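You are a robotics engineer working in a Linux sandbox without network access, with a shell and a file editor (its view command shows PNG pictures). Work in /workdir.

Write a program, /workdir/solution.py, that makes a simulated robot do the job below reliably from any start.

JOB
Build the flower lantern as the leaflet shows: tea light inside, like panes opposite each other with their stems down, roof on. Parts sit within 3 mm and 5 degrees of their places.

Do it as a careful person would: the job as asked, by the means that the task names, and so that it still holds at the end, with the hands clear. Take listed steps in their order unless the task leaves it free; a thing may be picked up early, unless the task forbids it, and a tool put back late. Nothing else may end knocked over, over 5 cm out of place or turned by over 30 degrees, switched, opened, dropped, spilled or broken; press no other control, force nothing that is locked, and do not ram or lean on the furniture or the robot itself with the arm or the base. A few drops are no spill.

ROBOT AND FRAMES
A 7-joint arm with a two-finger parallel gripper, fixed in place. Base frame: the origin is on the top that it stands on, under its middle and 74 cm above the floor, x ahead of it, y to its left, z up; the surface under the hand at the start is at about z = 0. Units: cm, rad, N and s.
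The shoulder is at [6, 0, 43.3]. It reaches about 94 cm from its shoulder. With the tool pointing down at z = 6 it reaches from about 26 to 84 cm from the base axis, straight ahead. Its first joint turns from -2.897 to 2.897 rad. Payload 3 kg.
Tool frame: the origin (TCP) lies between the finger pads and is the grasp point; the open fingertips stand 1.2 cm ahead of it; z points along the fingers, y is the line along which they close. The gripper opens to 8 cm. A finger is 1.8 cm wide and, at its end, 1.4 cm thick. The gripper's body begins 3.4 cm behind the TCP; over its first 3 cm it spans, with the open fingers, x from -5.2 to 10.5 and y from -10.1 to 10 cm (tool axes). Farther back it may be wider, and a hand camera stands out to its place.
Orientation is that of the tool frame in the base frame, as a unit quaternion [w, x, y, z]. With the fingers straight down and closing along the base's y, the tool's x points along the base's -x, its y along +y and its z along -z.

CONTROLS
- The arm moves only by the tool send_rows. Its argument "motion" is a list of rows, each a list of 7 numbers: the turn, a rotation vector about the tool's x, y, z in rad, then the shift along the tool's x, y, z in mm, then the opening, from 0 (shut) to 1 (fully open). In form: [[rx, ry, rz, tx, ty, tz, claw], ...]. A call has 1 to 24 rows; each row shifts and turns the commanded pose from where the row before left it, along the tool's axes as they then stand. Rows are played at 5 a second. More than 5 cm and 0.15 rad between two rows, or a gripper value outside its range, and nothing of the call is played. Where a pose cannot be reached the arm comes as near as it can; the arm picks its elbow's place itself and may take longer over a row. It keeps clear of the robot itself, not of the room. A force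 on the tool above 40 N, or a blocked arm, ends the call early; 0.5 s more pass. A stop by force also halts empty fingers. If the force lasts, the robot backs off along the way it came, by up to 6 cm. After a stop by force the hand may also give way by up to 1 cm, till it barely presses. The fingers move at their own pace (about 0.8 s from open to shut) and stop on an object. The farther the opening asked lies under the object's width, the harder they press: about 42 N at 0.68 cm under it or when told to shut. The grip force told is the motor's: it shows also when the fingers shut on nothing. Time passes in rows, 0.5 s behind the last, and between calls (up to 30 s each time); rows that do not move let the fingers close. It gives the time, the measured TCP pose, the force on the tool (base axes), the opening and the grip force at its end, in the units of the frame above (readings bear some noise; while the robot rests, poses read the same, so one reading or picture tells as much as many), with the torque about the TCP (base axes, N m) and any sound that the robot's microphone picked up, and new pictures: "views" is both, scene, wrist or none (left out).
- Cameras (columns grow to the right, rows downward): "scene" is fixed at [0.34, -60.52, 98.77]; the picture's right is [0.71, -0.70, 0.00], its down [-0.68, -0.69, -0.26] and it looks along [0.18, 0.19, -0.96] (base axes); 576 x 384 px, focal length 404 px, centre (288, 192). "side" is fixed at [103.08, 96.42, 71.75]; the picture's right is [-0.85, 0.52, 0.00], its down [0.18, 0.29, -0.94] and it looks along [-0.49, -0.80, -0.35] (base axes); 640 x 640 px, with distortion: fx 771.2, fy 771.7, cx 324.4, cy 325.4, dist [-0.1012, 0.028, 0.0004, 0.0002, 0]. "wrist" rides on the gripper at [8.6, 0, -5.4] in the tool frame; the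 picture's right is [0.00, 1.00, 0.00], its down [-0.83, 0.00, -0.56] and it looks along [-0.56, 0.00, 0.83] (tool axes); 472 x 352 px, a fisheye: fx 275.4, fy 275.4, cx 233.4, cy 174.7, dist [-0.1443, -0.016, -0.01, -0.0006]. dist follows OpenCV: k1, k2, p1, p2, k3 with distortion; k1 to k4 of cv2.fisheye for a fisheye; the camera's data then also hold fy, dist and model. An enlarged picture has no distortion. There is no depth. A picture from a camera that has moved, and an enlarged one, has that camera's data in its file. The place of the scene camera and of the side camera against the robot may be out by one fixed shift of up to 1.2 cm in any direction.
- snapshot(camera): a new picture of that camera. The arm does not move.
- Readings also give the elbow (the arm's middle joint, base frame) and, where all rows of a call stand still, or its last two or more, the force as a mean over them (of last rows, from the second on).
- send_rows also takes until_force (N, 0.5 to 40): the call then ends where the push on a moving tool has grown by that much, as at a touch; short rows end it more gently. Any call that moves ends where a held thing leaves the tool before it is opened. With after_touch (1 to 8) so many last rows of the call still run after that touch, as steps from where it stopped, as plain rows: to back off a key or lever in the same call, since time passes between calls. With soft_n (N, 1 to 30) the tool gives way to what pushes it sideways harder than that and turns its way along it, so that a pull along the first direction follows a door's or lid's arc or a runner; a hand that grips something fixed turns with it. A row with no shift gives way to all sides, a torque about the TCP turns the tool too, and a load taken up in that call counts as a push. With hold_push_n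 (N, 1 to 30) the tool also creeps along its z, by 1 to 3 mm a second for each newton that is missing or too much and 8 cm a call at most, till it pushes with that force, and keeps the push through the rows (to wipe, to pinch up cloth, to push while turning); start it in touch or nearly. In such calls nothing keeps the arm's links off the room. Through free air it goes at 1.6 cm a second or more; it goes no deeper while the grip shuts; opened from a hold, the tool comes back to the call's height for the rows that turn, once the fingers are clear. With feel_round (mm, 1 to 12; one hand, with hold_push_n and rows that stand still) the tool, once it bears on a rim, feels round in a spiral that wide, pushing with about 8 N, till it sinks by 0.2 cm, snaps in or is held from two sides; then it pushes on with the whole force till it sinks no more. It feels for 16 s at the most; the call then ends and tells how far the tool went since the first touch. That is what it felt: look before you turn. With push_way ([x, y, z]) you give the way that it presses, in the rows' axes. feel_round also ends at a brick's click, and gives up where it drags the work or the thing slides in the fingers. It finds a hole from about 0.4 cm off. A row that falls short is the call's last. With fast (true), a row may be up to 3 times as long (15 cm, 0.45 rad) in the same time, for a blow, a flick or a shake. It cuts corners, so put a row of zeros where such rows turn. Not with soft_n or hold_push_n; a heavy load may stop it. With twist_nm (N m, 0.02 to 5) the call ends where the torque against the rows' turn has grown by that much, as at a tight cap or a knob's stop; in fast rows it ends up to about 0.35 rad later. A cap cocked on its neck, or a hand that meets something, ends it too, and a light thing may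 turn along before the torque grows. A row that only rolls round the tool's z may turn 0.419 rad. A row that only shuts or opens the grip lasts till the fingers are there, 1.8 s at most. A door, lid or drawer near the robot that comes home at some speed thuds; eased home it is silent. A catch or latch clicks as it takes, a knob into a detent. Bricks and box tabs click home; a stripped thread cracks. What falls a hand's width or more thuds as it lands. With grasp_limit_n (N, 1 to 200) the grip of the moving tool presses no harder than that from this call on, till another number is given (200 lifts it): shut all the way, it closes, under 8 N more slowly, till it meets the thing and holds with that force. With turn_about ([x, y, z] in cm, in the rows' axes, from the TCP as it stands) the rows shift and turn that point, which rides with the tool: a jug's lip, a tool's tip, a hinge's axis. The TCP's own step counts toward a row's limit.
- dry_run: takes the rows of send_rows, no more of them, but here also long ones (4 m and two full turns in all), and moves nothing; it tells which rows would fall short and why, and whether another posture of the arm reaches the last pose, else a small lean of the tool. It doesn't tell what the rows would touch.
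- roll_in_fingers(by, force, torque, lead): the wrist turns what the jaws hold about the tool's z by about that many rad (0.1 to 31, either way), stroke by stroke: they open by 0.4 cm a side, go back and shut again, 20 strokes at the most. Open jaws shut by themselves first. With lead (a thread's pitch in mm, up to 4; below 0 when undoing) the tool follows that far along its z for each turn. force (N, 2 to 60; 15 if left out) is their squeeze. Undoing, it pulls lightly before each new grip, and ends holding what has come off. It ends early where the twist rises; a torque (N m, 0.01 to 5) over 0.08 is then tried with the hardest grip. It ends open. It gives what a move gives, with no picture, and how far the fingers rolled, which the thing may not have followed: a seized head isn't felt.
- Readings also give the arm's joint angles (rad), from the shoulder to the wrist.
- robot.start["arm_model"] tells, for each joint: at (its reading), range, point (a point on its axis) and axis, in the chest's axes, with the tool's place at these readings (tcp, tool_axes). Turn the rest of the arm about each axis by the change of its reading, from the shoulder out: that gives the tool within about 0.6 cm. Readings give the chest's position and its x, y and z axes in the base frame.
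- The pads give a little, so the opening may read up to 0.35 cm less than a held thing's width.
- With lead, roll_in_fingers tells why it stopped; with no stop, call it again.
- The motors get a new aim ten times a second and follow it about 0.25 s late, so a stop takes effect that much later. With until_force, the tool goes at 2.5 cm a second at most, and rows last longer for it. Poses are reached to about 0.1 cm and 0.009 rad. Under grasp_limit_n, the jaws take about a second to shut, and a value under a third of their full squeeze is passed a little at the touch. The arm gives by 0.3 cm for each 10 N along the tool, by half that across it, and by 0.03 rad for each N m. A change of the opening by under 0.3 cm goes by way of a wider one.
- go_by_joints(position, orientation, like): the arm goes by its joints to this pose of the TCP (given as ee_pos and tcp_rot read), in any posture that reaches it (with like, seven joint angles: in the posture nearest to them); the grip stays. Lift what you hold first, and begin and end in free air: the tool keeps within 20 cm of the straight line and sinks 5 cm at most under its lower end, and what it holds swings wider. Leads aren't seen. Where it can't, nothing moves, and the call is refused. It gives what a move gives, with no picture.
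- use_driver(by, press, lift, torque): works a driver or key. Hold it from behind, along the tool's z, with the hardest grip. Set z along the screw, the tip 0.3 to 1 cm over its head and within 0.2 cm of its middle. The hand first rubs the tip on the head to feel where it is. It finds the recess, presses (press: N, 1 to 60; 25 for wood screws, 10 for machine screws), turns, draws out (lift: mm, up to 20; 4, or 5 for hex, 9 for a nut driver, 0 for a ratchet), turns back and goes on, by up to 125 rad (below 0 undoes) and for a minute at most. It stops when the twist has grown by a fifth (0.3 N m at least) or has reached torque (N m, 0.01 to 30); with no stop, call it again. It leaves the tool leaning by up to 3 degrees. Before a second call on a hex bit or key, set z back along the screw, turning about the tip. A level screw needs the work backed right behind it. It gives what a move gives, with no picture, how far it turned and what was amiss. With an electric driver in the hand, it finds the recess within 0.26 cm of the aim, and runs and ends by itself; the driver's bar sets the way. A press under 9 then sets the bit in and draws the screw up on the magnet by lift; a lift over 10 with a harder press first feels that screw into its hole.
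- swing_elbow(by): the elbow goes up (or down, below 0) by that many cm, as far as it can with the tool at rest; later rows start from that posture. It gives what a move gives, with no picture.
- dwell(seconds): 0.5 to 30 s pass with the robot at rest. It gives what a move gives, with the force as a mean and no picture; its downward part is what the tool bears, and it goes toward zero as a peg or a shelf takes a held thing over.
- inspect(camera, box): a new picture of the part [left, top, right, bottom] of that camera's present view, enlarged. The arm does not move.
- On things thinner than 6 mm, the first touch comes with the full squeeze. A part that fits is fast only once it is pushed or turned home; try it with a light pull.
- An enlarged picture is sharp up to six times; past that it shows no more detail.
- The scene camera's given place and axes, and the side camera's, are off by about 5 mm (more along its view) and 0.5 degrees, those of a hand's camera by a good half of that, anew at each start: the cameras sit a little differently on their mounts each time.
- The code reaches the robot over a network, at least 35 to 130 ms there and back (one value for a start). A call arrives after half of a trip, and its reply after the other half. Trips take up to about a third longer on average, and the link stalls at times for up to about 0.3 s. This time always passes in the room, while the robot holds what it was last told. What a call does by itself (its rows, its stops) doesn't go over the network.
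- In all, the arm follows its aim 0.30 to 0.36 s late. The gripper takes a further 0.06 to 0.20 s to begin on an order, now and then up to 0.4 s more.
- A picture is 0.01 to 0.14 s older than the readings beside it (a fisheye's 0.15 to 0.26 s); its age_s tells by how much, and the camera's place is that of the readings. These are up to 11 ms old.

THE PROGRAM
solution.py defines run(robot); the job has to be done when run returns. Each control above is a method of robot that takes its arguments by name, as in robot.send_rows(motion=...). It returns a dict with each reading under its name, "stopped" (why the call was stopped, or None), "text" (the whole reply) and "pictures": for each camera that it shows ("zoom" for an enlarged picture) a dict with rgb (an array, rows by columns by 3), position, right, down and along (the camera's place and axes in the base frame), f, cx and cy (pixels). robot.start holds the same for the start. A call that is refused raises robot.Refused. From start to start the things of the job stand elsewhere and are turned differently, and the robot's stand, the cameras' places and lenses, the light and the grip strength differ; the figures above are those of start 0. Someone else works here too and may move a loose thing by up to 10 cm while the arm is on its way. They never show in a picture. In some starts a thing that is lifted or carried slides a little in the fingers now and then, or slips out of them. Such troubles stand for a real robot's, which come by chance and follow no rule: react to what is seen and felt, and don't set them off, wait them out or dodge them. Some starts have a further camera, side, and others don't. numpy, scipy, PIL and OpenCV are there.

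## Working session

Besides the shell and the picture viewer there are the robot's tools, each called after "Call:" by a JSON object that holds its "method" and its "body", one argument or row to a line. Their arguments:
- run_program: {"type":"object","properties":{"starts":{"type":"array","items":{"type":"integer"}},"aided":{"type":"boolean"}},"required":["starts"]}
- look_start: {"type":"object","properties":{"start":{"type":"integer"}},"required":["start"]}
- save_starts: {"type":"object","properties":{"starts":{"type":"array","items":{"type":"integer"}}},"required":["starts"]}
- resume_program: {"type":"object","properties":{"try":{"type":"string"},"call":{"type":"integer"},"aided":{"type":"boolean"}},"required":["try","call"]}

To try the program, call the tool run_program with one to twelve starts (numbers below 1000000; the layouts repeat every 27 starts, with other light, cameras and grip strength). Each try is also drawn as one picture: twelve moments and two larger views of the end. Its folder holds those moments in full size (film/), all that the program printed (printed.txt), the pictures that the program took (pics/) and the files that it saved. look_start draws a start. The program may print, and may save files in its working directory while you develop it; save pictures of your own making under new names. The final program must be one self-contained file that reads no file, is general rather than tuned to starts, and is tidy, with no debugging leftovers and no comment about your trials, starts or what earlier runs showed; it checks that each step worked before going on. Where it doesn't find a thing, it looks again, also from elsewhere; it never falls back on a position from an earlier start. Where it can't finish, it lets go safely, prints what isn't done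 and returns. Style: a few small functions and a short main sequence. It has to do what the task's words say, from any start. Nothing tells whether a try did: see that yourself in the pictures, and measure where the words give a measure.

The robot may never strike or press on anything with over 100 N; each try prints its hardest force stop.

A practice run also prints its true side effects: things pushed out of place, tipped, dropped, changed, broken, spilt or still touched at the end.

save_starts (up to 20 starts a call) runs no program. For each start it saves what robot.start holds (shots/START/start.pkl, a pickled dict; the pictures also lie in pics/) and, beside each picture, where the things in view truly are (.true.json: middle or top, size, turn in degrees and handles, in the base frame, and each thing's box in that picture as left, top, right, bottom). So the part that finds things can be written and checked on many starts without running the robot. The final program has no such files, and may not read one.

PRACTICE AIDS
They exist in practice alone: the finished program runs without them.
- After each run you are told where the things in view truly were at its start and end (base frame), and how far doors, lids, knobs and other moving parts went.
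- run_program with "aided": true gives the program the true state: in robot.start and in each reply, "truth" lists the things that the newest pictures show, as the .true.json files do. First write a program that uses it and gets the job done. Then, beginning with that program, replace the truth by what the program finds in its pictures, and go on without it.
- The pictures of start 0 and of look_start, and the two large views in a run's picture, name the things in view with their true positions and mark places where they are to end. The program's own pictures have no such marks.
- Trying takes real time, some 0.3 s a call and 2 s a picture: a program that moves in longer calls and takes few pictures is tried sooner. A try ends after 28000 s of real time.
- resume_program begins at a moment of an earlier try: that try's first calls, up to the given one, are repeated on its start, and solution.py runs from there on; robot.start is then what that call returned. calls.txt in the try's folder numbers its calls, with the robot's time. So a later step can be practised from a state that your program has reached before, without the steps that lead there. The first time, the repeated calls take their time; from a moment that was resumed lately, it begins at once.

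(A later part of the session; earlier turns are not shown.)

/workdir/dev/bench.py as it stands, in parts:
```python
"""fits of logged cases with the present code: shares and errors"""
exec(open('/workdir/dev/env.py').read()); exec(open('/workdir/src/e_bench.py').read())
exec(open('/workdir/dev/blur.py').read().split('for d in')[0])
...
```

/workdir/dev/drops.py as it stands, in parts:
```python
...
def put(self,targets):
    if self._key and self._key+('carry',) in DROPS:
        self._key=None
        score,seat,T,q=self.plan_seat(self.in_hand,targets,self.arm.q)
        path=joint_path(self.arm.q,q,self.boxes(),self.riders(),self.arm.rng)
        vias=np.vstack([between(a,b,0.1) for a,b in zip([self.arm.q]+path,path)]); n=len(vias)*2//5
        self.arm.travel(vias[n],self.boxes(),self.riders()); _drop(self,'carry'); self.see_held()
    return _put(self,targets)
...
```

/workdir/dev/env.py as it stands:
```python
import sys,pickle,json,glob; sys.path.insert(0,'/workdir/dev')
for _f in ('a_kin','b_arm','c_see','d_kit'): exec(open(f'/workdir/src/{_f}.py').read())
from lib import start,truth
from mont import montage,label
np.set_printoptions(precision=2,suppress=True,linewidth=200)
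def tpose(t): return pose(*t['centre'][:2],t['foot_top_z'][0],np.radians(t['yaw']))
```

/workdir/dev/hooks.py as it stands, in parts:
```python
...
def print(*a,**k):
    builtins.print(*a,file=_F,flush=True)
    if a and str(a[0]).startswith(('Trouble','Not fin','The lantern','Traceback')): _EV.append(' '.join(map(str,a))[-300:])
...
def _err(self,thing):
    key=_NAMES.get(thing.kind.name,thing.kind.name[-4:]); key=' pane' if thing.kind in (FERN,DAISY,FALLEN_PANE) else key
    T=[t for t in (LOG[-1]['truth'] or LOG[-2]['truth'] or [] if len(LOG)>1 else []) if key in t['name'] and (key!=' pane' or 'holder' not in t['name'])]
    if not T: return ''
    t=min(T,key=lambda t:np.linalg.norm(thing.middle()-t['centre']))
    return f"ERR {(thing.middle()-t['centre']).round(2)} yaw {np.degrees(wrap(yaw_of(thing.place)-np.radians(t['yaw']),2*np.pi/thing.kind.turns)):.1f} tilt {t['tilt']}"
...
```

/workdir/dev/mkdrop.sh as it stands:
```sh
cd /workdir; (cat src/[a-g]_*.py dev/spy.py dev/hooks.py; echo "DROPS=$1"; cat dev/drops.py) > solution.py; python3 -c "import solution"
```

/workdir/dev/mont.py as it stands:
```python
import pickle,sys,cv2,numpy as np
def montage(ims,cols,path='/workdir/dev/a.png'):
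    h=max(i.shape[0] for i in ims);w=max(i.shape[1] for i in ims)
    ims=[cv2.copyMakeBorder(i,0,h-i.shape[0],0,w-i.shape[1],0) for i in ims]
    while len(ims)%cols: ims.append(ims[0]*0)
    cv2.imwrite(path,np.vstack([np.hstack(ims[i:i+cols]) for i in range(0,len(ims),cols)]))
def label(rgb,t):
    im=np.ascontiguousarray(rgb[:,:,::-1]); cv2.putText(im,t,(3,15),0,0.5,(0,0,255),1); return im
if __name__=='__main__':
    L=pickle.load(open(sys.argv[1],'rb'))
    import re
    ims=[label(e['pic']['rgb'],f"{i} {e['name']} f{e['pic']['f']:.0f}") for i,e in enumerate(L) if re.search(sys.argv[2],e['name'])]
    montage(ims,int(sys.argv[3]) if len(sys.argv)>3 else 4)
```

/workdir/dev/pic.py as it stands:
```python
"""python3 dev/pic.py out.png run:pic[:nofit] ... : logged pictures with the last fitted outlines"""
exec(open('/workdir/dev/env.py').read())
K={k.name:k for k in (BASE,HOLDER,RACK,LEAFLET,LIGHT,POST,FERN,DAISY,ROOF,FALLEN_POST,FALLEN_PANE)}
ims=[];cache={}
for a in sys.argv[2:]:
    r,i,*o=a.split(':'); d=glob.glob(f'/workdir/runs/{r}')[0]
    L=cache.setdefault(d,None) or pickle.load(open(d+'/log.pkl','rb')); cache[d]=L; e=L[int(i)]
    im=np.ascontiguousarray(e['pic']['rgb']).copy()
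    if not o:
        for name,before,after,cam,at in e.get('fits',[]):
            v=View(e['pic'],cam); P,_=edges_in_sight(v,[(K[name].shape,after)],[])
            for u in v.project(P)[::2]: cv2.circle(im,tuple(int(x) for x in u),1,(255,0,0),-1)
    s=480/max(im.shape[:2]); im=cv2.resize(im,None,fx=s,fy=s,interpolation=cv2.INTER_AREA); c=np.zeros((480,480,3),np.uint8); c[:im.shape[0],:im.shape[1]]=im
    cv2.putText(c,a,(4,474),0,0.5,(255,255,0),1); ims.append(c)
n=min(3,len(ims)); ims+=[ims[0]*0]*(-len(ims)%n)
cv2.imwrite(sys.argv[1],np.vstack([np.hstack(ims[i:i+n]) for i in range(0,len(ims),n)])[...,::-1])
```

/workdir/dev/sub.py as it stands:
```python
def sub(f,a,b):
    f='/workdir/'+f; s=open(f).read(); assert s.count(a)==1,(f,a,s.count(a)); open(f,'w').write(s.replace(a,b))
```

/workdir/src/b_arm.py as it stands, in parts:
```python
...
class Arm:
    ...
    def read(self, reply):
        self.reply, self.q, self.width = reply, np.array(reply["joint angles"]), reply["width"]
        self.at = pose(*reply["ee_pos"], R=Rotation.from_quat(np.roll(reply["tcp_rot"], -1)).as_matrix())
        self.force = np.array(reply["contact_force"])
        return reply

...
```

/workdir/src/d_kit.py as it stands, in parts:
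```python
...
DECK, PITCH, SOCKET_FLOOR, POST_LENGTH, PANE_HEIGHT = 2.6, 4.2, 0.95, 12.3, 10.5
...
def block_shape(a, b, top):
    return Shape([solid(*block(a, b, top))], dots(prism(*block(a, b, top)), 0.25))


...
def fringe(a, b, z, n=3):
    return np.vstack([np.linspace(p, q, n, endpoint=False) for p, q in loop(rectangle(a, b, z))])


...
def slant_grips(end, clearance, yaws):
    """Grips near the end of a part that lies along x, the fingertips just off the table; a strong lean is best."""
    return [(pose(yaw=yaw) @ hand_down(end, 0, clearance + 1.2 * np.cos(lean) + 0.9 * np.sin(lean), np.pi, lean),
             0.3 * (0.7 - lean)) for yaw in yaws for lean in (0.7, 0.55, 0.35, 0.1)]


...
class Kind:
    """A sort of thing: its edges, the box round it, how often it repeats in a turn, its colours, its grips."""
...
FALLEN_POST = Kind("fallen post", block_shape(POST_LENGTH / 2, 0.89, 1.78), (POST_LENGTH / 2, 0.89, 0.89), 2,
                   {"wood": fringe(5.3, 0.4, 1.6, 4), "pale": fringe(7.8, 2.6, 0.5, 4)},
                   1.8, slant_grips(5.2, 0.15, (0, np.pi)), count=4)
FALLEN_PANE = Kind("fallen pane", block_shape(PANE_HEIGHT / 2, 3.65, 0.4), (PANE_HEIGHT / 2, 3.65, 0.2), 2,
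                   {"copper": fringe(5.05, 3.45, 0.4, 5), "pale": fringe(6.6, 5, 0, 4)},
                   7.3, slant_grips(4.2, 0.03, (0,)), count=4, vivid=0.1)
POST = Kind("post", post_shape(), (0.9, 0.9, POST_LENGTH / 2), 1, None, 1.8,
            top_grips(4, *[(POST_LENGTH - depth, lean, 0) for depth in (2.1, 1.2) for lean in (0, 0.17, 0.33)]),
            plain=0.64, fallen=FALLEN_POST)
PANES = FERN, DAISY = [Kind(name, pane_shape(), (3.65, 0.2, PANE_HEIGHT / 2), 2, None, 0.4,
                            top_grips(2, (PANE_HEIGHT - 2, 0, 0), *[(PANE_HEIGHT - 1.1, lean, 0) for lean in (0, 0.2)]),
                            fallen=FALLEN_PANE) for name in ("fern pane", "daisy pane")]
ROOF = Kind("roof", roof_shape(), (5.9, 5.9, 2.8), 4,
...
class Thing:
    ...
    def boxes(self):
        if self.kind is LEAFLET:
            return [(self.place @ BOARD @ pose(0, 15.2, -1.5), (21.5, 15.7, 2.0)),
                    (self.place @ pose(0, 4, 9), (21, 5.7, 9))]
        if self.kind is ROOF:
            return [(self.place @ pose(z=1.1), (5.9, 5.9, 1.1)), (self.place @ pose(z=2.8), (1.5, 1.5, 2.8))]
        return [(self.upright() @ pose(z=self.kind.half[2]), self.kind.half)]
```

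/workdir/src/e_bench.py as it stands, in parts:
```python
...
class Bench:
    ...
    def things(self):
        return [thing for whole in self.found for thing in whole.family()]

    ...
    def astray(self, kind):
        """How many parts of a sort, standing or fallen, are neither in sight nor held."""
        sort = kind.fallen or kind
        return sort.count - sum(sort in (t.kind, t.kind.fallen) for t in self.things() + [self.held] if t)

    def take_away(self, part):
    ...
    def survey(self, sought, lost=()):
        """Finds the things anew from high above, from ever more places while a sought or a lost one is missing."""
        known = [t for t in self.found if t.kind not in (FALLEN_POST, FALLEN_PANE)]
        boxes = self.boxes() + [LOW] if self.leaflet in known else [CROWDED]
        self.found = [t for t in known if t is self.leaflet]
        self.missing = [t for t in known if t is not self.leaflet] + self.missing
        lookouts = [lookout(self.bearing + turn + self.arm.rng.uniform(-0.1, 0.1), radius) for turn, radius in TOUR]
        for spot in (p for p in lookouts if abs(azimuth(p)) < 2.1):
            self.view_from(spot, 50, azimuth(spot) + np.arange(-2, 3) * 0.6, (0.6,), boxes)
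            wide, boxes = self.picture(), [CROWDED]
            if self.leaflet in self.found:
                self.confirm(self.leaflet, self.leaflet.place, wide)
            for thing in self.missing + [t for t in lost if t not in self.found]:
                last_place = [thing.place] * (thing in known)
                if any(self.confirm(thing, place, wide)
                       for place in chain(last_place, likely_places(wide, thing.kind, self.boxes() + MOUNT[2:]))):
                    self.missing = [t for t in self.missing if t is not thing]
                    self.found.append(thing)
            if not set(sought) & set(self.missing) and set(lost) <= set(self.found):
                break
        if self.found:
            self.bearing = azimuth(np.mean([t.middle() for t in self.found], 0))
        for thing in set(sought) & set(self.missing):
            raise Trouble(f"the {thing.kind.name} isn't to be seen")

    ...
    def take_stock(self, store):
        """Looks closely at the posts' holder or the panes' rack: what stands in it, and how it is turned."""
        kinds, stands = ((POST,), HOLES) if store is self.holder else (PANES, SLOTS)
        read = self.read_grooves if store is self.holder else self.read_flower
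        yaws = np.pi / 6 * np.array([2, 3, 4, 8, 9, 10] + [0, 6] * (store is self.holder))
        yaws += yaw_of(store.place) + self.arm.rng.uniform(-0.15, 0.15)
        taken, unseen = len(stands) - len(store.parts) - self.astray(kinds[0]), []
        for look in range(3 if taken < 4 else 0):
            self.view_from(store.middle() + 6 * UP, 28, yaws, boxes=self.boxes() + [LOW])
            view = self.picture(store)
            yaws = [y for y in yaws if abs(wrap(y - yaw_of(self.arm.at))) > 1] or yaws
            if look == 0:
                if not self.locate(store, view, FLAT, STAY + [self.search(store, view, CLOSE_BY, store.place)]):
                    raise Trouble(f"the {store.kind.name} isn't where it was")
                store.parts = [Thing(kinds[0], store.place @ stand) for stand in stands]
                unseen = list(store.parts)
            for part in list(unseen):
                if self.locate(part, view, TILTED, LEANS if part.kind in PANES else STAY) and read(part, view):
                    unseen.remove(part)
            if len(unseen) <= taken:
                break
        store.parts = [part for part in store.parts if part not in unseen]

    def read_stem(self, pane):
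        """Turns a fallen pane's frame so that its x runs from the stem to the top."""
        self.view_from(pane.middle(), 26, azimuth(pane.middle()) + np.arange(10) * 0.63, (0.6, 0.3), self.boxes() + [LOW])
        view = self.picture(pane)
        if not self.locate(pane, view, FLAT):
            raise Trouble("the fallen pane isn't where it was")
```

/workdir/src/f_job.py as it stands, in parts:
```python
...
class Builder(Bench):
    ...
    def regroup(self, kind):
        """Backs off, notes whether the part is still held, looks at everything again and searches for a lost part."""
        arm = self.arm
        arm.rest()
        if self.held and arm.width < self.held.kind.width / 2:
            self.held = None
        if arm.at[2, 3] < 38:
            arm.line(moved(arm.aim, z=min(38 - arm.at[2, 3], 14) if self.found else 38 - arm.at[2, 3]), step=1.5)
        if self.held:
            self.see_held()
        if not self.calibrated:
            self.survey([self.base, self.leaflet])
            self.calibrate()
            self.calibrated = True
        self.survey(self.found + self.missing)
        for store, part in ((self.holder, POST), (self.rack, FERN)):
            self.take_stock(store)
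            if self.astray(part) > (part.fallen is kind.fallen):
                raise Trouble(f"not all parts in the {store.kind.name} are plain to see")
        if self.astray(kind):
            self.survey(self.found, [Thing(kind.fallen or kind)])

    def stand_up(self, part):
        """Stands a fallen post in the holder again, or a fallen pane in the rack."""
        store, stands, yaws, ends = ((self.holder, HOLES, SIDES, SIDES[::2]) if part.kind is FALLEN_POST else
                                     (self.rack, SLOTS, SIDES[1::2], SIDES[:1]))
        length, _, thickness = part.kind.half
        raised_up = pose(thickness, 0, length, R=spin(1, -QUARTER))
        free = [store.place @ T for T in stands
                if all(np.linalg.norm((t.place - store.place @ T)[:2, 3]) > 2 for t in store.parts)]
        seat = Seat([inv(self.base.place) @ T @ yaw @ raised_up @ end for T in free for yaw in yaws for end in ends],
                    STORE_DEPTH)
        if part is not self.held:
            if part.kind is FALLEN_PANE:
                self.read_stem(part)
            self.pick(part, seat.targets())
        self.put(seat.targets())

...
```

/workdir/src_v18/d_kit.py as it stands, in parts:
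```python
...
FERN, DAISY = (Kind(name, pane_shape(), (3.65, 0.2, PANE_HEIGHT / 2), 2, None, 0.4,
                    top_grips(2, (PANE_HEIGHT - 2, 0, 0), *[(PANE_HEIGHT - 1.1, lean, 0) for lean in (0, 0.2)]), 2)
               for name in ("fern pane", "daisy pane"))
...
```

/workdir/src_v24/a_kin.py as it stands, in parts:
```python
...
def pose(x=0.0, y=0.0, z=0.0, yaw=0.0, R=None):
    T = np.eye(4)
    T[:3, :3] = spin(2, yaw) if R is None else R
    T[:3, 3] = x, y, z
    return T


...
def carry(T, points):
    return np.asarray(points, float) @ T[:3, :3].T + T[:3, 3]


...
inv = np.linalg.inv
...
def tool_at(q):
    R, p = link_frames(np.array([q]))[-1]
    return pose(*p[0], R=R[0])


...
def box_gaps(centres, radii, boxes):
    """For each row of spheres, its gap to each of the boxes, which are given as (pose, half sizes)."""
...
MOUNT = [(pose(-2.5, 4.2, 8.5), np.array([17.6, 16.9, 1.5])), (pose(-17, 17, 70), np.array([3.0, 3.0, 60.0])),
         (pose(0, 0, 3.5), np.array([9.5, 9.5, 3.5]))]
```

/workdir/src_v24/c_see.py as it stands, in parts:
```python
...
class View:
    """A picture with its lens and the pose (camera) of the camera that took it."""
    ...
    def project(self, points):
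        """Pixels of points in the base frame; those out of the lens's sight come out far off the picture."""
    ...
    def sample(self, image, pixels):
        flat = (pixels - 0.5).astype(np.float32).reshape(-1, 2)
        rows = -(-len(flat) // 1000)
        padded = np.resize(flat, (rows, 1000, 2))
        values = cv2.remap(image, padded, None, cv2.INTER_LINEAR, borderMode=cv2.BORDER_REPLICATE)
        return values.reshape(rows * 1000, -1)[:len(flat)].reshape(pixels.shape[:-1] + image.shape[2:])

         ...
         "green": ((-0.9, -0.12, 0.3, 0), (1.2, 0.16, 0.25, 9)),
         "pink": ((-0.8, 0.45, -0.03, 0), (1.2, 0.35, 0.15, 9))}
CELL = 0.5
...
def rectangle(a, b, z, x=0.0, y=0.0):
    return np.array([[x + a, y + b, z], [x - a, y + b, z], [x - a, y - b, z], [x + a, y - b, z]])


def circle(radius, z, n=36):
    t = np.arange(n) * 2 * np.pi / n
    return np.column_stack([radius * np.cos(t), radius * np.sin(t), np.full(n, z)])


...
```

View /workdir/pics/a1.png

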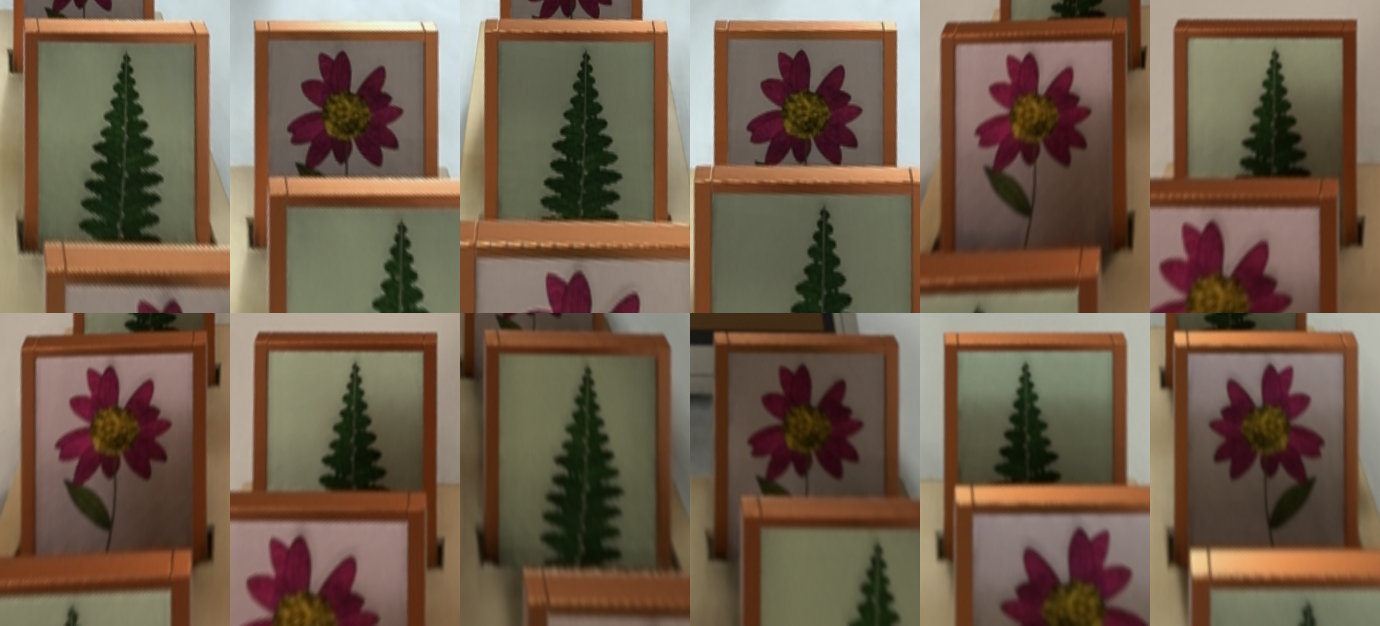

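```bash
cd /workdir && cat > dev/face2.py <<'E'
exec(open('/workdir/dev/env.py').read())
for r,idx,c,yaw in (('025_start70016',(108,103),(59.7,34.1),16),('025_start70002',(96,107),(29.9,54.1),36)):
  L=pickle.load(open(f'runs/{r}/log.pkl','rb'))
  for i in idx:
    e=L[i]; cam=[f[3] for f in e.get('fits',[])] or [None]
    v=View(e['pic'],cam[0]); after=pose(*c,0,np.radians(yaw+90))
    print(r,i,[t for t in e['truth'] if 'fern' in t['name']][-1] if i==idx[0] else '')
    for y in np.arange(0,5,0.5): print('%.1f'%y, v.sample(v.tones,v.project(carry(after,[(x,y,0.4) for x in np.linspace(-3,3,7)]))).mean(0), v.sample(v.tones,v.project(carry(after,[(x,-y,0.4) for x in np.linspace(-3,3,7)]))).mean(0))
E
python3 dev/face2.py | cut -c1-420
```

```text
025_start70016 108 {'name': 'fern pane', 'centre': [59.7, 34.1, 0.2], 'size': [7.3, 0.4, 10.5], 'yaw': 16.0, 'tilt': 90, 'foot_top_z': [0.0, 0.4]}
0.0 [-1.02 -0.34  0.47  0.84] [-1.02 -0.34  0.47  0.84]
0.5 [-0.59 -0.18  0.29  0.86] [-1.08 -0.35  0.48  0.79]
1.0 [-0.2  -0.07  0.16  0.71] [-0.89 -0.3   0.42  0.9 ]
1.5 [-0.11 -0.05  0.14  0.45] [-0.33 -0.12  0.21  0.89]
2.0 [-0.13 -0.05  0.14  0.32] [ 0.   -0.06  0.14  0.71]
2.5 [-0.13 -0.03  0.15  0.67] [ 0.04 -0.05  0.13  0.29]
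3.0 [-0.46  0.19  0.24  0.91] [-0.03  0.01  0.15  0.89]
3.5 [-0.45  0.2   0.11  0.9 ] [-0.51  0.23  0.2   0.8 ]
4.0 [-0.15  0.01 -0.    0.68] [0.02 0.05 0.01 0.89]
4.5 [-0.13 -0.   -0.01  0.22] [ 0.1  -0.01 -0.01  0.28]
025_start70016 103 
0.0 [-1.06 -0.38  0.49  0.8 ] [-1.06 -0.38  0.49  0.8 ]
0.5 [-0.66 -0.23  0.32  0.92] [-1.05 -0.38  0.49  0.8 ]
1.0 [-0.25 -0.09  0.17  0.78] [-0.68 -0.25  0.33  0.94]
1.5 [-0.1  -0.06  0.14  0.56] [-0.17 -0.1   0.16  0.89]
2.0 [-0.1  -0.06  0.13  0.33] [ 0.04 -0.06  0.12  0.71]
2.5 [-0.11 -0.04  0.13  0.66] [ 0.07 -0.04  0.12  0.67]
3.0 [-0.35  0.08  0.17  0.94] [-0.17  0.05  0.14  0.91]
3.5 [-0.74  0.22  0.17  0.78] [-0.32  0.11  0.09  0.86]
4.0 [-0.23  0.04  0.    0.9 ] [ 0.08  0.02 -0.01  0.87]
4.5 [-0.13 -0.01 -0.02  0.4 ] [ 0.13 -0.01 -0.03  0.38]
025_start70002 96 {'name': 'fern pane', 'centre': [29.9, 54.1, 0.2], 'size': [7.3, 0.4, 10.5], 'yaw': 36.0, 'tilt': 90, 'foot_top_z': [0.0, 0.4]}
0.0 [-1.04 -0.27  0.44  0.87] [-1.04 -0.27  0.44  0.87]
0.5 [-1.16 -0.3   0.49  0.84] [-0.76 -0.19  0.34  0.92]
1.0 [-0.84 -0.19  0.36  0.94] [-0.32 -0.08  0.19  0.79]
1.5 [-0.33 -0.08  0.19  0.82] [-0.13 -0.05  0.15  0.54]
2.0 [-0.13 -0.05  0.15  0.57] [-0.1  -0.04  0.15  0.26]
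2.5 [-0.12 -0.01  0.15  0.5 ] [-0.12 -0.02  0.15  0.73]
3.0 [-0.23  0.16  0.21  0.86] [-0.31  0.11  0.19  0.87]
3.5 [-0.45  0.3   0.22  0.74] [-0.4   0.19  0.16  0.78]
4.0 [-0.24  0.08  0.04  0.87] [-0.16  0.07  0.04  0.84]
4.5 [-0.12  0.    0.    0.58] [-0.1   0.01  0.01  0.48]
025_start70002 107 
0.0 [-1.09 -0.27  0.46  0.81] [-1.09 -0.27  0.46  0.81]
0.5 [-1.17 -0.28  0.48  0.82] [-0.8  -0.2   0.36  0.91]
1.0 [-0.78 -0.17  0.33  0.94] [-0.4  -0.09  0.22  0.79]
1.5 [-0.34 -0.07  0.19  0.84] [-0.18 -0.05  0.17  0.61]
2.0 [-0.18 -0.04  0.16  0.59] [-0.14 -0.04  0.17  0.36]
2.5 [-0.17 -0.02  0.16  0.67] [-0.14 -0.02  0.16  0.69]
3.0 [-0.36  0.11  0.2   0.91] [-0.31  0.06  0.18  0.9 ]
3.5 [-0.65  0.24  0.21  0.72] [-0.51  0.16  0.17  0.74]
4.0 [-0.24  0.06  0.03  0.9 ] [-0.22  0.07  0.05  0.89]
4.5 [-0.11  0.01  0.01  0.6 ] [-0.11  0.02  0.02  0.62]
```

```bash
cd /workdir && cat > dev/face3.py <<'E'
exec(open('/workdir/dev/env.py').read())
for r in ('025_start70016','025_start70002','025_start659108'):
    L=pickle.load(open(f'runs/{r}/log.pkl','rb')); n=0
    for e in L:
        if e['pic']['f']>280 or not e['truth']: continue
        for t in e['truth']:
            if 'daisy' in t['name'] and n<4:
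                cam=[f[3] for f in e.get('fits',[])] or [None]; v=View(e['pic'],cam[0]); P=tpose(t); eye=(inv(P)@v.camera)[:3,3]
                if abs(eye[1])>0.6*eye[2] and abs(eye[0])<20:
                    pts=carry(P,[(1.5*np.cos(a),0,7.1+1.4*np.sin(a)) for a in np.linspace(0,np.pi,5)]); n+=1
                    print(r,eye,v.sample(v.tones,v.project(pts)).mean(0),v.sample(v.tones,v.project(carry(P,[(2.4,0,9.3),(-2.4,0,9.3)]))).mean(0))
E
python3 dev/face3.py
```

```text
025_start70016 [-11.48   9.43  10.9 ] [-1.28  0.63  0.78  0.62] [-1.28  0.63  0.78  0.62]
025_start70016 [-9.93 30.19 49.17] [-0.99  0.48 -0.19  0.95] [-0.21  0.12 -0.03  0.84]
025_start70016 [-13.93  32.    49.18] [-0.63  0.57 -0.25  0.94] [ 0.02  0.12 -0.05  0.85]
025_start70016 [-13.93  32.    49.18] [-0.63  0.57 -0.25  0.94] [ 0.02  0.12 -0.05  0.85]
025_start70002 [-8.6  31.56 49.2 ] [-0.59 -0.03 -0.05  0.61] [-0.42 -0.01 -0.04  0.82]
025_start70002 [-8.6  31.56 49.2 ] [-0.48 -0.06 -0.07  0.68] [-0.31 -0.06 -0.07  0.71]
025_start70002 [ 2.33 33.62 49.14] [ 0.52 -0.06 -0.09  0.38] [ 0.47 -0.06 -0.09  0.62]
025_start70002 [ 2.33 33.62 49.14] [ 0.52 -0.06 -0.09  0.3 ] [ 0.46 -0.06 -0.09  0.61]
025_start659108 [-3.92 45.75 49.14] [-0.94  0.27  0.04  0.69] [-0.93  0.19  0.08  0.92]
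025_start659108 [-3.91 36.46 49.14] [-1.21  0.32  0.07  0.86] [-0.79  0.21  0.06  0.66]
025_start659108 [-14.79 -30.5   49.15] [-0.87  0.59 -0.07  0.92] [-0.33  0.21  0.07  0.82]
025_start659108 [-14.79 -30.5   49.15] [-0.88  0.58 -0.14  0.93] [-0.3   0.16  0.01  0.72]
```

```bash
cd /workdir && python3 - <<'E'
import sys; sys.path.insert(0,'dev')
from sub import sub
sub('src/c_see.py','''         "pink": ((-0.8, 0.45, -0.03, 0), (1.2, 0.35, 0.15, 9))}''','''         "pink": ((-0.8, 0.45, -0.03, 0), (1.2, 0.35, 0.15, 9)),
         "frond": ((-1.1, -0.28, 0.47, 0), (0.7, 0.17, 0.25, 9)),
         "petal": ((-0.9, 0.8, -0.3, 0), (0.8, 0.45, 0.25, 9))}''')
sub('src/d_kit.py','''                   1.8, slant_grips(5.2, 0.15, (0, np.pi)), count=4)
FALLEN_PANE = Kind("fallen pane", block_shape(PANE_HEIGHT / 2, 3.65, 0.4), (PANE_HEIGHT / 2, 3.65, 0.2), 2,
                   {"copper": fringe(5.05, 3.45, 0.4, 5), "pale": fringe(6.6, 5, 0, 4)},
                   7.3, slant_grips(4.2, 0.03, (0,)), count=4, vivid=0.1)
''','''                   1.8, slant_grips(5.2, 0.15, (0, np.pi)))
FALLEN_PANES = [Kind("fallen pane", block_shape(PANE_HEIGHT / 2, 3.65, 0.4), (PANE_HEIGHT / 2, 3.65, 0.2), 1,
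                     {"wood": fringe(4.95, 3.35, 0.4, 5), "pale": fringe(6.6, 5, 0, 4), **plant},
                     7.3, slant_grips(4.2, 0.03, (0,)))  # its x runs from the stem to the top
                for plant in ({"frond": rectangle(0.5, 0.9, 0.4, -2.6)}, {"petal": circle(1.5, 0.4, 8) + [1.8, 0, 0]})]
''')
sub('src/d_kit.py',"plain=0.64, fallen=FALLEN_POST)","count=4, plain=0.64, fallen=FALLEN_POST)")
sub('src/d_kit.py','''fallen=FALLEN_PANE) for name in ("fern pane", "daisy pane")]''','''count=2, fallen=fallen) for name, fallen in zip(("fern pane", "daisy pane"), FALLEN_PANES)]''')
sub('src/e_bench.py','''        """How many parts of a sort, standing or fallen, are neither in sight nor held."""
        sort = kind.fallen or kind
        return sort.count - sum(sort in (t.kind, t.kind.fallen) for t in self.things() + [self.held] if t)
''','''        """How many parts of a kind, standing or fallen, are neither in sight nor held."""
        return kind.count - sum(t.kind in (kind, kind.fallen) for t in self.things() + [self.held] if t)
''')
sub('src/e_bench.py',"not in (FALLEN_POST, FALLEN_PANE)]","not in (FALLEN_POST, *FALLEN_PANES)]")
sub('src/e_bench.py',"- self.astray(kinds[0]), []","- sum(map(self.astray, kinds)), []")
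s=open('src/e_bench.py').read(); open('src/e_bench.py','w').write(s[:s.index("\n    def read_stem")])
sub('src/f_job.py','''        for store, part in ((self.holder, POST), (self.rack, FERN)):
            self.take_stock(store)
            if self.astray(part) > (part.fallen is kind.fallen):
''','''        for store, kinds in ((self.holder, [POST]), (self.rack, PANES)):
            self.take_stock(store)
            if any(self.astray(k) not in (0, k is kind) for k in kinds):
''')
sub('src/f_job.py','''            if part.kind is FALLEN_PANE:
                self.read_stem(part)
''','')
sub('dev/hooks.py',"(FERN,DAISY,FALLEN_PANE)","(FERN,DAISY,*FALLEN_PANES)")
sub('dev/pic.py',"FALLEN_PANE)}","*FALLEN_PANES)}")
E
sh dev/mkdrop.sh "[('pane',2,'carry'),('pane',4,'carry')]"; awk 'length>120' src/*.py
```

```text
(no output)
```

```bash
cd /workdir && python3 - <<'E'
import sys; sys.path.insert(0,'dev')
from sub import sub
sub('dev/drops.py',"n=len(vias)*2//5","n=int(np.argmax([box_gaps(np.array([[[*tool_at(v)[:2,3],1.5]]]),0,self.boxes()+MOUNT[2:]).min() for v in vias]))")
E
sh dev/mkdrop.sh "[('pane',2,'carry'),('pane',4,'carry')]"
```

```text
(no output)
```

Call:
{"method": "run_program", "body": {
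  "starts": [70002,70016,70005,70011],
  "aided": true
}}

```text
start 70002: the program ran to its end; ended at 479 s after 403 calls; force stops 0; side effects: none; picture: runs/026_start70002/film.png
truly, at the start (base frame, cm): slate lantern base middle [34.4, 39.1, 1.6], turned 58.0 degrees; battery tea light middle [1.0, 72.3, 1.9], turned -132.0 degrees; grooved post middle [14.0, 27.7, 7.2], turned 106.0 degrees; grooved post middle [8.3, 26.0, 7.2], turned -164.0 degrees; grooved post middle [12.4, 33.4, 7.2], turned -164.0 degrees; grooved post middle [6.6, 31.7, 7.2], turned -74.0 degrees; fern pane middle [24.2, 65.6, 6.1], turned 121.0 degrees; daisy pane middle [20.5, 63.3, 6.1], turned 121.0 degrees; fern pane middle [16.7, 61.0, 6.1], turned 121.0 degrees; daisy pane middle [12.9, 58.7, 6.1], turned 121.0 degrees; lantern roof middle [28.6, 21.1, 2.8], turned 88.0 degrees; lantern leaflet middle [-13.4, 50.3, 13.3], turned 90.0 degrees; post holder middle [10.3, 29.7, 1.5], turned 106.0 degrees; pane holder middle [18.6, 62.2, 1.5], turned 121.0 degrees
truly, at the end (base frame, cm): slate lantern base middle [34.4, 39.1, 1.6], turned 58.0 degrees; battery tea light middle [34.4, 39.1, 4.5], turned -178.0 degrees; grooved post middle [33.1, 44.9, 7.1], turned -122.0 degrees; grooved post middle [35.7, 33.3, 7.1], turned 58.0 degrees; grooved post middle [40.2, 40.5, 7.1], turned 148.0 degrees; grooved post middle [28.6, 37.8, 7.1], turned -32.0 degrees; fern pane middle [32.1, 35.5, 7.9], turned 148.0 degrees; daisy pane middle [20.5, 63.3, 6.1], turned 121.0 degrees; fern pane middle [32.3, 56.9, 0.2], turned 135.0 degrees; daisy pane middle [12.9, 58.7, 6.1], turned 121.0 degrees; lantern roof middle [28.6, 21.1, 2.8], turned 88.0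 degrees; lantern leaflet middle [-13.4, 50.3, 13.3], turned 90.0 degrees
Trouble forced drop carry fern pane [28.3 53.  25.7]
Trouble: the fern pane has slipped out
Trouble: the fallen pane can't be gripped so that it can be set in
Trouble: the fallen pane can't be gripped so that it can be set in
Trouble: the fallen pane can't be gripped so that it can be set in
Trouble: the fallen pane can't be gripped so that it can be set in
Trouble: the fallen pane can't be gripped so that it can be set in
Trouble: the fallen pane can't be gripped so that it can be set in
Trouble: the fallen pane can't be gripped so that it can be set in
Not finished, as the fern pane isn't in its place. Still to set in: fern pane, daisy pane, daisy pane, roof

start 70016: the program ran to its end; ended at 1189 s after 944 calls; force stops 0; side effects: none; picture: runs/026_start70016/film.png
truly, at the start (base frame, cm): slate lantern base middle [37.6, 8.9, 1.6], turned 177.0 degrees; battery tea light middle [51.8, 26.4, 1.9], turned -138.0 degrees; grooved post middle [18.1, 15.3, 7.2], turned -14.0 degrees; grooved post middle [19.6, 21.2, 7.2], turned 76.0 degrees; grooved post middle [24.0, 13.9, 7.2], turned 76.0 degrees; grooved post middle [25.4, 19.7, 7.2], turned 166.0 degrees; fern pane middle [66.9, 7.4, 6.1], turned 13.0 degrees; daisy pane middle [65.9, 11.6, 6.1], turned 13.0 degrees; fern pane middle [64.9, 15.9, 6.1], turned 13.0 degrees; daisy pane middle [63.9, 20.2, 6.1], turned 13.0 degrees; lantern roof middle [6.4, 32.4, 2.8], turned -6.0 degrees; pane holder middle [65.4, 13.8, 1.5], turned 13.0 degrees; post holder middle [21.8, 17.5, 1.5], turned -14.0 degrees
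truly, at the end (base frame, cm): slate lantern base middle [37.6, 8.9, 1.6], turned 177.0 degrees; battery tea light middle [37.6, 8.9, 4.5], turned 148.0 degrees; grooved post middle [41.6, 4.5, 7.1], turned 86.0 degrees; grooved post middle [33.2, 5.0, 7.1], turned -3.0 degrees; grooved post middle [33.6, 13.4, 7.1], turned -93.0 degrees; grooved post middle [42.0, 12.9, 7.1], turned 177.0 degrees; fern pane middle [37.4, 4.8, 7.9], turned -3.0 degrees; daisy pane middle [65.9, 11.7, 6.1], turned 13.0 degrees; fern pane middle [37.8, 13.1, 7.9], turned 177.0 degrees; daisy pane middle [49.3, 16.8, 1.6], turned 73.0 degrees; lantern roof middle [6.4, 32.4, 2.8], turned -6.0 degrees; pane holder middle [65.4, 13.8, 1.5], turned 13.0 degrees; post holder middle [21.8, 17.5, 1.5], turned -14.0 degrees
Trouble forced drop carry fern pane [47.8 24.3 37.5]
Trouble: the fern pane has slipped out
Trouble: a fern pane had fallen over and was stood up again
Trouble forced drop carry daisy pane [52.8 13.4 22.6]
Trouble: the daisy pane has slipped out
Trouble: the daisy pane isn't seen in its seat
Trouble: the daisy pane isn't seen in its seat
Trouble: the daisy pane isn't seen in its seat
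Trouble: the daisy pane isn't seen in its seat
Trouble: the daisy pane isn't seen in its seat
Trouble: the daisy pane isn't seen in its seat
Trouble: the daisy pane isn't seen in its seat
Not finished, as the daisy pane isn't in its place. Still to set in: daisy pane, daisy pane, roof

start 70005: the program ran to its end; ended at 1227 s after 880 calls; force stops 0; side effects: none; picture: runs/026_start70005/film.png
truly, at the start (base frame, cm): slate lantern base middle [43.8, -15.1, 1.6], turned 69.0 degrees; battery tea light middle [61.5, -34.3, 1.9], turned 151.0 degrees; grooved post middle [18.6, -16.1, 7.2], turned 6.0 degrees; grooved post middle [18.0, -10.1, 7.2], turned 96.0 degrees; grooved post middle [24.6, -15.5, 7.2], turned 96.0 degrees; grooved post middle [24.0, -9.5, 7.2], turned -174.0 degrees; fern pane middle [62.8, -26.8, 6.1], turned -5.0 degrees; daisy pane middle [63.1, -22.4, 6.1], turned -5.0 degrees; fern pane middle [63.5, -18.0, 6.1], turned -5.0 degrees; daisy pane middle [63.9, -13.6, 6.1], turned -5.0 degrees; lantern roof middle [8.9, -29.1, 2.8], turned 28.0 degrees; lantern leaflet middle [44.2, 11.8, 13.3], turned -10.0 degrees; pane holder middle [63.3, -20.2, 1.5], turned -5.0 degrees; post holder middle [21.3, -12.8, 1.5], turned 6.0 degrees
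truly, at the end (base frame, cm): slate lantern base middle [43.8, -15.1, 1.6], turned 69.0 degrees; battery tea light middle [43.8, -15.2, 4.5], turned -180.0 degrees; grooved post middle [41.4, -9.7, 7.1], turned -111.0 degrees; grooved post middle [38.3, -17.5, 7.1], turned -22.0 degrees; grooved post middle [46.2, -20.6, 7.1], turned 69.0 degrees; grooved post middle [49.2, -12.7, 7.1], turned 159.0 degrees; fern pane middle [42.3, -19.1, 7.9], turned -21.0 degrees; daisy pane middle [63.2, -22.4, 6.1], turned -5.0 degrees; fern pane middle [52.6, -16.8, 2.1], turned 107.0 degrees; daisy pane middle [63.9, -13.6, 6.1], turned -5.0 degrees; lantern roof middle [8.9, -29.1, 2.8], turned 28.0 degrees; lantern leaflet middle [44.2, 11.8, 13.3], turned -10.0 degrees; pane holder middle [63.4, -20.2, 1.5], turned -5.0 degrees; post holder middle [21.4, -12.8, 1.5], turned 6.0 degrees
Trouble: the post slid in the fingers and was set back
Trouble forced drop carry fern pane [ 56.2 -15.3  26.3]
Trouble: the fern pane has slipped out
Trouble: the fern pane isn't seen in its seat
Trouble: the fern pane isn't seen in its seat
Trouble: the fern pane isn't seen in its seat
Trouble: the fern pane isn't seen in its seat
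Trouble: the fern pane isn't seen in its seat
Trouble: the fern pane isn't seen in its seat
Trouble: the fern pane isn't seen in its seat
Not finished, as the fern pane isn't in its place. Still to set in: fern pane, daisy pane, daisy pane, roof

start 70011: the program ran to its end; ended at 869 s after 684 calls; force stops 0; side effects: none; picture: runs/026_start70011/film.png
truly, at the start (base frame, cm): slate lantern base middle [20.1, -41.1, 1.6], turned -77.0 degrees; battery tea light middle [33.1, -41.4, 1.9], turned 162.0 degrees; grooved post middle [24.4, -19.2, 7.2], turned -100.0 degrees; grooved post middle [30.4, -20.3, 7.2], turned -10.0 degrees; grooved post middle [23.4, -25.1, 7.2], turned -10.0 degrees; grooved post middle [29.3, -26.2, 7.2], turned 80.0 degrees; fern pane middle [22.0, -65.1, 6.1], turned -76.0 degrees; daisy pane middle [26.2, -64.0, 6.1], turned -76.0 degrees; fern pane middle [30.5, -62.9, 6.1], turned -76.0 degrees; daisy pane middle [34.8, -61.8, 6.1], turned -76.0 degrees; lantern roof middle [25.3, -3.8, 2.8], turned -67.0 degrees; post holder middle [26.9, -22.7, 1.5], turned -100.0 degrees; lantern leaflet middle [54.0, -40.2, 13.3], turned -84.0 degrees
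truly, at the end (base frame, cm): slate lantern base middle [20.1, -41.1, 1.6], turned -77.0 degrees; battery tea light middle [20.1, -41.1, 4.5], turned 155.0 degrees; grooved post middle [23.2, -36.1, 7.1], turned -167.0 degrees; grooved post middle [15.1, -38.0, 7.1], turned -77.0 degrees; grooved post middle [25.1, -44.3, 7.1], turned 102.0 degrees; grooved post middle [16.9, -46.1, 7.1], turned 14.0 degrees; fern pane middle [21.0, -45.2, 7.9], turned -167.0 degrees; daisy pane middle [26.2, -64.0, 6.1], turned -76.0 degrees; fern pane middle [21.4, -53.8, 1.5], turned -119.0 degrees; daisy pane middle [34.8, -61.8, 6.1], turned -76.0 degrees; lantern roof middle [25.3, -3.8, 2.8], turned -67.0 degrees
Trouble forced drop carry fern pane [ 26.  -53.   27.1]
Trouble: the fern pane has slipped out
Trouble: the fern pane isn't seen in its seat
Trouble: the fallen pane can't be gripped so that it can be set in
Trouble: the fern pane isn't seen in its seat
Trouble: the fern pane isn't seen in its seat
Trouble: the fern pane isn't seen in its seat
Trouble: the fallen pane can't be gripped so that it can be set in
Trouble: the fallen pane can't be gripped so that it can be set in
Not finished, as the fern pane isn't in its place. Still to set in: fern pane, daisy pane, daisy pane, roof
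```

```bash
cd /workdir && for d in runs/01[5-9]_* runs/02[0134]_*; do f=$d/log.txt; [ -f $f ] || f=$d/printed.txt; t=$(grep -E 'slipped out|slid in' $f | sed 's/Trouble: the //' | tr '\n' ';'); [ -n "$t" ] && echo "$d: $t $(grep -c 'is built' $f)"; done; ls -d runs/01[5-9]_* runs/02[0134]_* | wc -l; cat dev/slides.py | head -30
```

```text
runs/015_start20: post has slipped out; 0
runs/019_start30001: tea light has slipped out;post has slipped out;fern pane has slipped out;daisy pane has slipped out; 1
runs/019_start31009: tea light has slipped out;post has slipped out;fern pane has slipped out;daisy pane has slipped out;roof has slipped out; 1
runs/019_start32021: tea light has slipped out;post has slipped out;fern pane has slipped out;daisy pane has slipped out;roof has slipped out; 1
runs/019_start33004: tea light has slipped out;post has slipped out;fern pane has slipped out;daisy pane has slipped out;roof has slipped out; 0
runs/019_start34016: tea light has slipped out;post has slipped out;fern pane has slipped out; 0
runs/020_start46512: daisy pane has slipped out; 1
runs/021_start10: fern pane slid in the fingers and was set back; 0
runs/023_start123052: post slid in the fingers and was set back;post slid in the fingers and was set back; 1
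runs/023_start605682: fern pane slid in the fingers and was set back; 1
runs/023_start606120: fern pane slid in the fingers and was set back;fern pane slid in the fingers and was set back; 1
runs/023_start736859: daisy pane slid in the fingers and was set back; 1
runs/024_start206125: post has slipped out; 1
runs/024_start206699: tea light has slipped out; 1
runs/024_start743828: post slid in the fingers and was set back;post slid in the fingers and was set back; 1
93
import re,sys,numpy as np
n=0
for d in sys.argv[1:]:
    try: lines=open(d+'/log.txt').read().split('\n')
    except FileNotFoundError: continue
    n+=1; picks=[]; g=0
    for l in lines:
        if l.startswith('LOC pick') and ' ok ' in l: picks.append([l.split(' ok ')[0].split()[-1][:4]])
        m=re.match(r'LOC see_held .*? ok .*? d \[(.*?)\] \[(.*?)\]',l)
        if m and picks: picks[-1].append(round(-float(m.group(1).split()[2]),1))
        if 'forced' in l and picks: picks[-1].append('forced')
        if 'left the tool' in l and picks and not l.startswith('Tr'): picks[-1].append('OUT')
        m=re.search(r' w 1\.[78]\d* ([\d.]+)',l)
        if m: g=float(m.group(1))
    ev=[(i,p[:5]) for i,p in enumerate(picks) if any(x=='OUT' or (x!='forced' and abs(x)>0.35) for x in p[1:])]
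    if ev: print(d[5:],'grip',g,*[f"{i}:{p}" for i,p in ev])
print(n,'runs')
```

```bash
cd /workdir && python3 dev/slides.py runs/01[578]_* runs/02[0134]_* | cut -c1-220; for d in runs/015_start20 runs/020_start46512 runs/024_start206125 runs/024_start206699 runs/024_start659108; do echo == $d; grep -m1 -B4 -A1 -E 'left the tool' $d/log.txt | cut -c1-210; done
```

```text
015_start16 grip 29.7 6:['pane', 1.6, 0.9]
015_start20 grip 25.9 1:['post', 'OUT'] 5:['post', 2.1, 0.1, 0.1, 0.0]
017_start3001 grip 30.9 1:['ligh', -0.0, -0.5, -0.0, -0.0]
017_start5019 grip 31.0 6:['pane', 1.5, 0.0]
017_start6022 grip 42.1 5:['pane', 0.4, 0.0] 8:['pane', 0.3, -0.4]
017_start8025 grip 35.7 5:['pane', -0.3, 0.4]
018_start26012 grip 31.1 8:['pane', 1.5, 1.6]
020_start41503 grip 32.4 5:['pane', 2.1, 'OUT'] 8:['pane', 2.1, 2.2, 2.2, -0.0]
020_start44510 grip 23.5 5:['pane', 1.5, 1.8]
020_start46512 grip 21.9 8:['pane', 'OUT']
76 runs
== runs/015_start20
LOC pick post ok 0.82 pic [57] f553 [ 29.1 -23.9   7.1] d [0.04 0.04 0.  ] [-0.001  0.     0.002] ERR [-0.03  0.03 -0.05] yaw -0.2 tilt 0
   165 send 219.5 [29.09, -23.98, 14.94] F [ 0.3 -0.1  0.4] T [0.03, 0.04, 0.04] w 3.51 0.1  {'stops so far': '2, the hardest at 40 N'}
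   166 send 222.0 [29.08, -23.89, 11.2] F [-0.8 -0.1 -0.3] T [0.03, 0.0, 0.01] w 3.51 0.0  {'stops so far': '2, the hardest at 40 N'}
   167 send 223.6 [29.08, -23.88, 11.2] F [0.  0.  0.1] T [-0.01, 0.0, -0.03] w 1.79 26.2  {'stops so far': '2, the hardest at 40 N'}
   168 send 226.2 [29.12, -23.9, 15.59] F [ 0.6 -0.7 -0.1] T [-0.02, 0.0, -0.03] w 0.02 18.9 stopped in row 8: the held thing left the tool; the commande {'stops so far': '2, the hardest at 40 N'}
Trouble: the post has slipped out
== runs/020_start46512
LOC pick daisy pane ok 0.85 pic [67] f466 [12.9 58.8  6.1] d [-0.06 -0.01  0.  ] [ 0.001 -0.     0.004] ERR [-0.03  0.09 -0.05] yaw 0.1 tilt 0
   275 send 396.3 [12.95, 58.75, 13.0] F [ 0.3  0.1 -0.6] T [0.01, 0.01, 0.01] w 2.08 0.1  
   276 send 398.8 [12.81, 58.84, 9.4] F [0.1 0.5 1.2] T [0.03, 0.02, 0.02] w 2.08 0.1  
   277 send 400.5 [12.81, 58.83, 9.39] F [0.1 0.  0. ] T [0.04, 0.0, 0.02] w 0.4 22.1  
   278 send 403.3 [12.89, 58.78, 13.63] F [0.4 0.6 0.1] T [0.0, -0.02, -0.02] w 0.0 17.2 stopped in row 8: the held thing left the tool; the commande 
Trouble: the daisy pane has slipped out
== runs/024_start206125
   159 send 209.4 [39.03, -30.06, 11.25] F [ 0.  -0.   0.3] T [-0.05, 0.02, 0.0] w 1.75 29.5  
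   160 send 211.8 [38.99, -30.15, 15.58] F [0.3 0.8 0.1] T [0.0, -0.03, 0.01] w 0.0 23.7  
Trouble: the post has slipped out
   161 dwel 212.9 [38.99, -30.15, 15.56] F [-0.1  0.1  0.1] T [0.01, 0.03, -0.03] w 0.0 23.0  
   162 send 213.7 [38.99, -30.15, 15.56] F [0.6 0.6 0. ] T [-0.02, -0.05, 0.03] w 0.0 23.2 stopped in row 1: the held thing left the tool; the commande 
   163 go_b 215.8 [43.23, -15.12, 41.06] F [-0.3 -0.3 -0.1] T [-0.01, 0.01, -0.01] w 0.0 23.6 q [-0.64 -0.39  0.03  2.57  0.68  1.12  1.13] dq 0.01  
== runs/024_start206699
LOC take_stock post ok 0.81 pic [44] f545 [ 13.1 -28.3   7.1] d [-0.01 -0.01  0.  ] [-0.     0.001 -0.002] ERR [-0.07 -0.02 -0.05] yaw 0.2 tilt 0
READ_GROOVES True ERR [-0.07 -0.02 -0.05] yaw 0.2 tilt 0
LOC take_stock post ok 0.86 pic [44] f545 [ 19.  -29.5   7.1] d [0.01 0.01 0.  ] [ 0.001 -0.    -0.003] ERR [ 0.02 -0.02 -0.05] yaw -89.9 tilt 0
READ_GROOVES True ERR [ 0.02 -0.02 -0.05] yaw 0.1 tilt 0
   120 go_b 155.8 [26.63, -27.43, 24.5] F [-0.2  0.3  0.1] T [-0.01, 0.03, -0.02] w 0.01 28.0 q [ 0.58 -1.1  -1.48  2.64 -1.2   1.5  -2.96] dq 0.05 the held thing left the tool; the commanded pose is now the  {
Trouble: the arm was stopped on its way (the held thing left the tool; the commanded pose is now the measured one)
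== runs/024_start659108
LOC see_held post ok 0.94 pic [28] f320 [ 26.1 -19.9  11.6] d [0.03 0.06 0.01] [ 0.009 -0.006  0.   ] ERR [-0.01 -0.12  0.06] yaw 0.4 tilt 0
   101 go_by_joints REFUSED it found no way there; nothing moved [ 40.1 -24.7  20.2] from [-1.16  0.35  0.53  2.57  2.54 -0.32 -2.16] to [-0.68  0.17  0.25  2.61  1.67 -0.   -1.97]
   102 go_b 142.2 [31.98, -24.72, 17.11] F [ 0.2 -0.8  0.1] T [-0.02, 0.02, -0.05] w 1.79 28.8 q [-0.92  0.27  0.38  2.56  2.22 -0.17 -2.18] dq 0.12  
   103 go_b 143.8 [40.14, -24.7, 20.22] F [ 0.3 -0.5 -1. ] T [-0.02, 0.02, -0.02] w 0.01 22.1 q [-0.65  0.17  0.21  2.62  1.65  0.01 -1.94] dq 0.04  {'heard': 'thud'}
   104 go_b 144.8 [40.51, -24.48, 20.4] F [-0.5  0.3  0.7] T [0.03, -0.01, -0.03] w 0.01 23.0 q [-0.64  0.17  0.22  2.61  1.68  0.01 -1.99] dq 0.89 the held thing left the tool; the commanded pose is now the  
Trouble: the arm was stopped on its way (the held thing left the tool; the commanded pose is now the measured one)
```

```bash
cd /workdir && cp -r src src_v26 && sh dev/mkdrop.sh "[('ight',1,'carry'),('post',1,'lift'),('post',4,'carry'),('pane',1,'lift'),('pane',4,'seat'),('roof',1,'carry')]"
```

```text
(no output)
```

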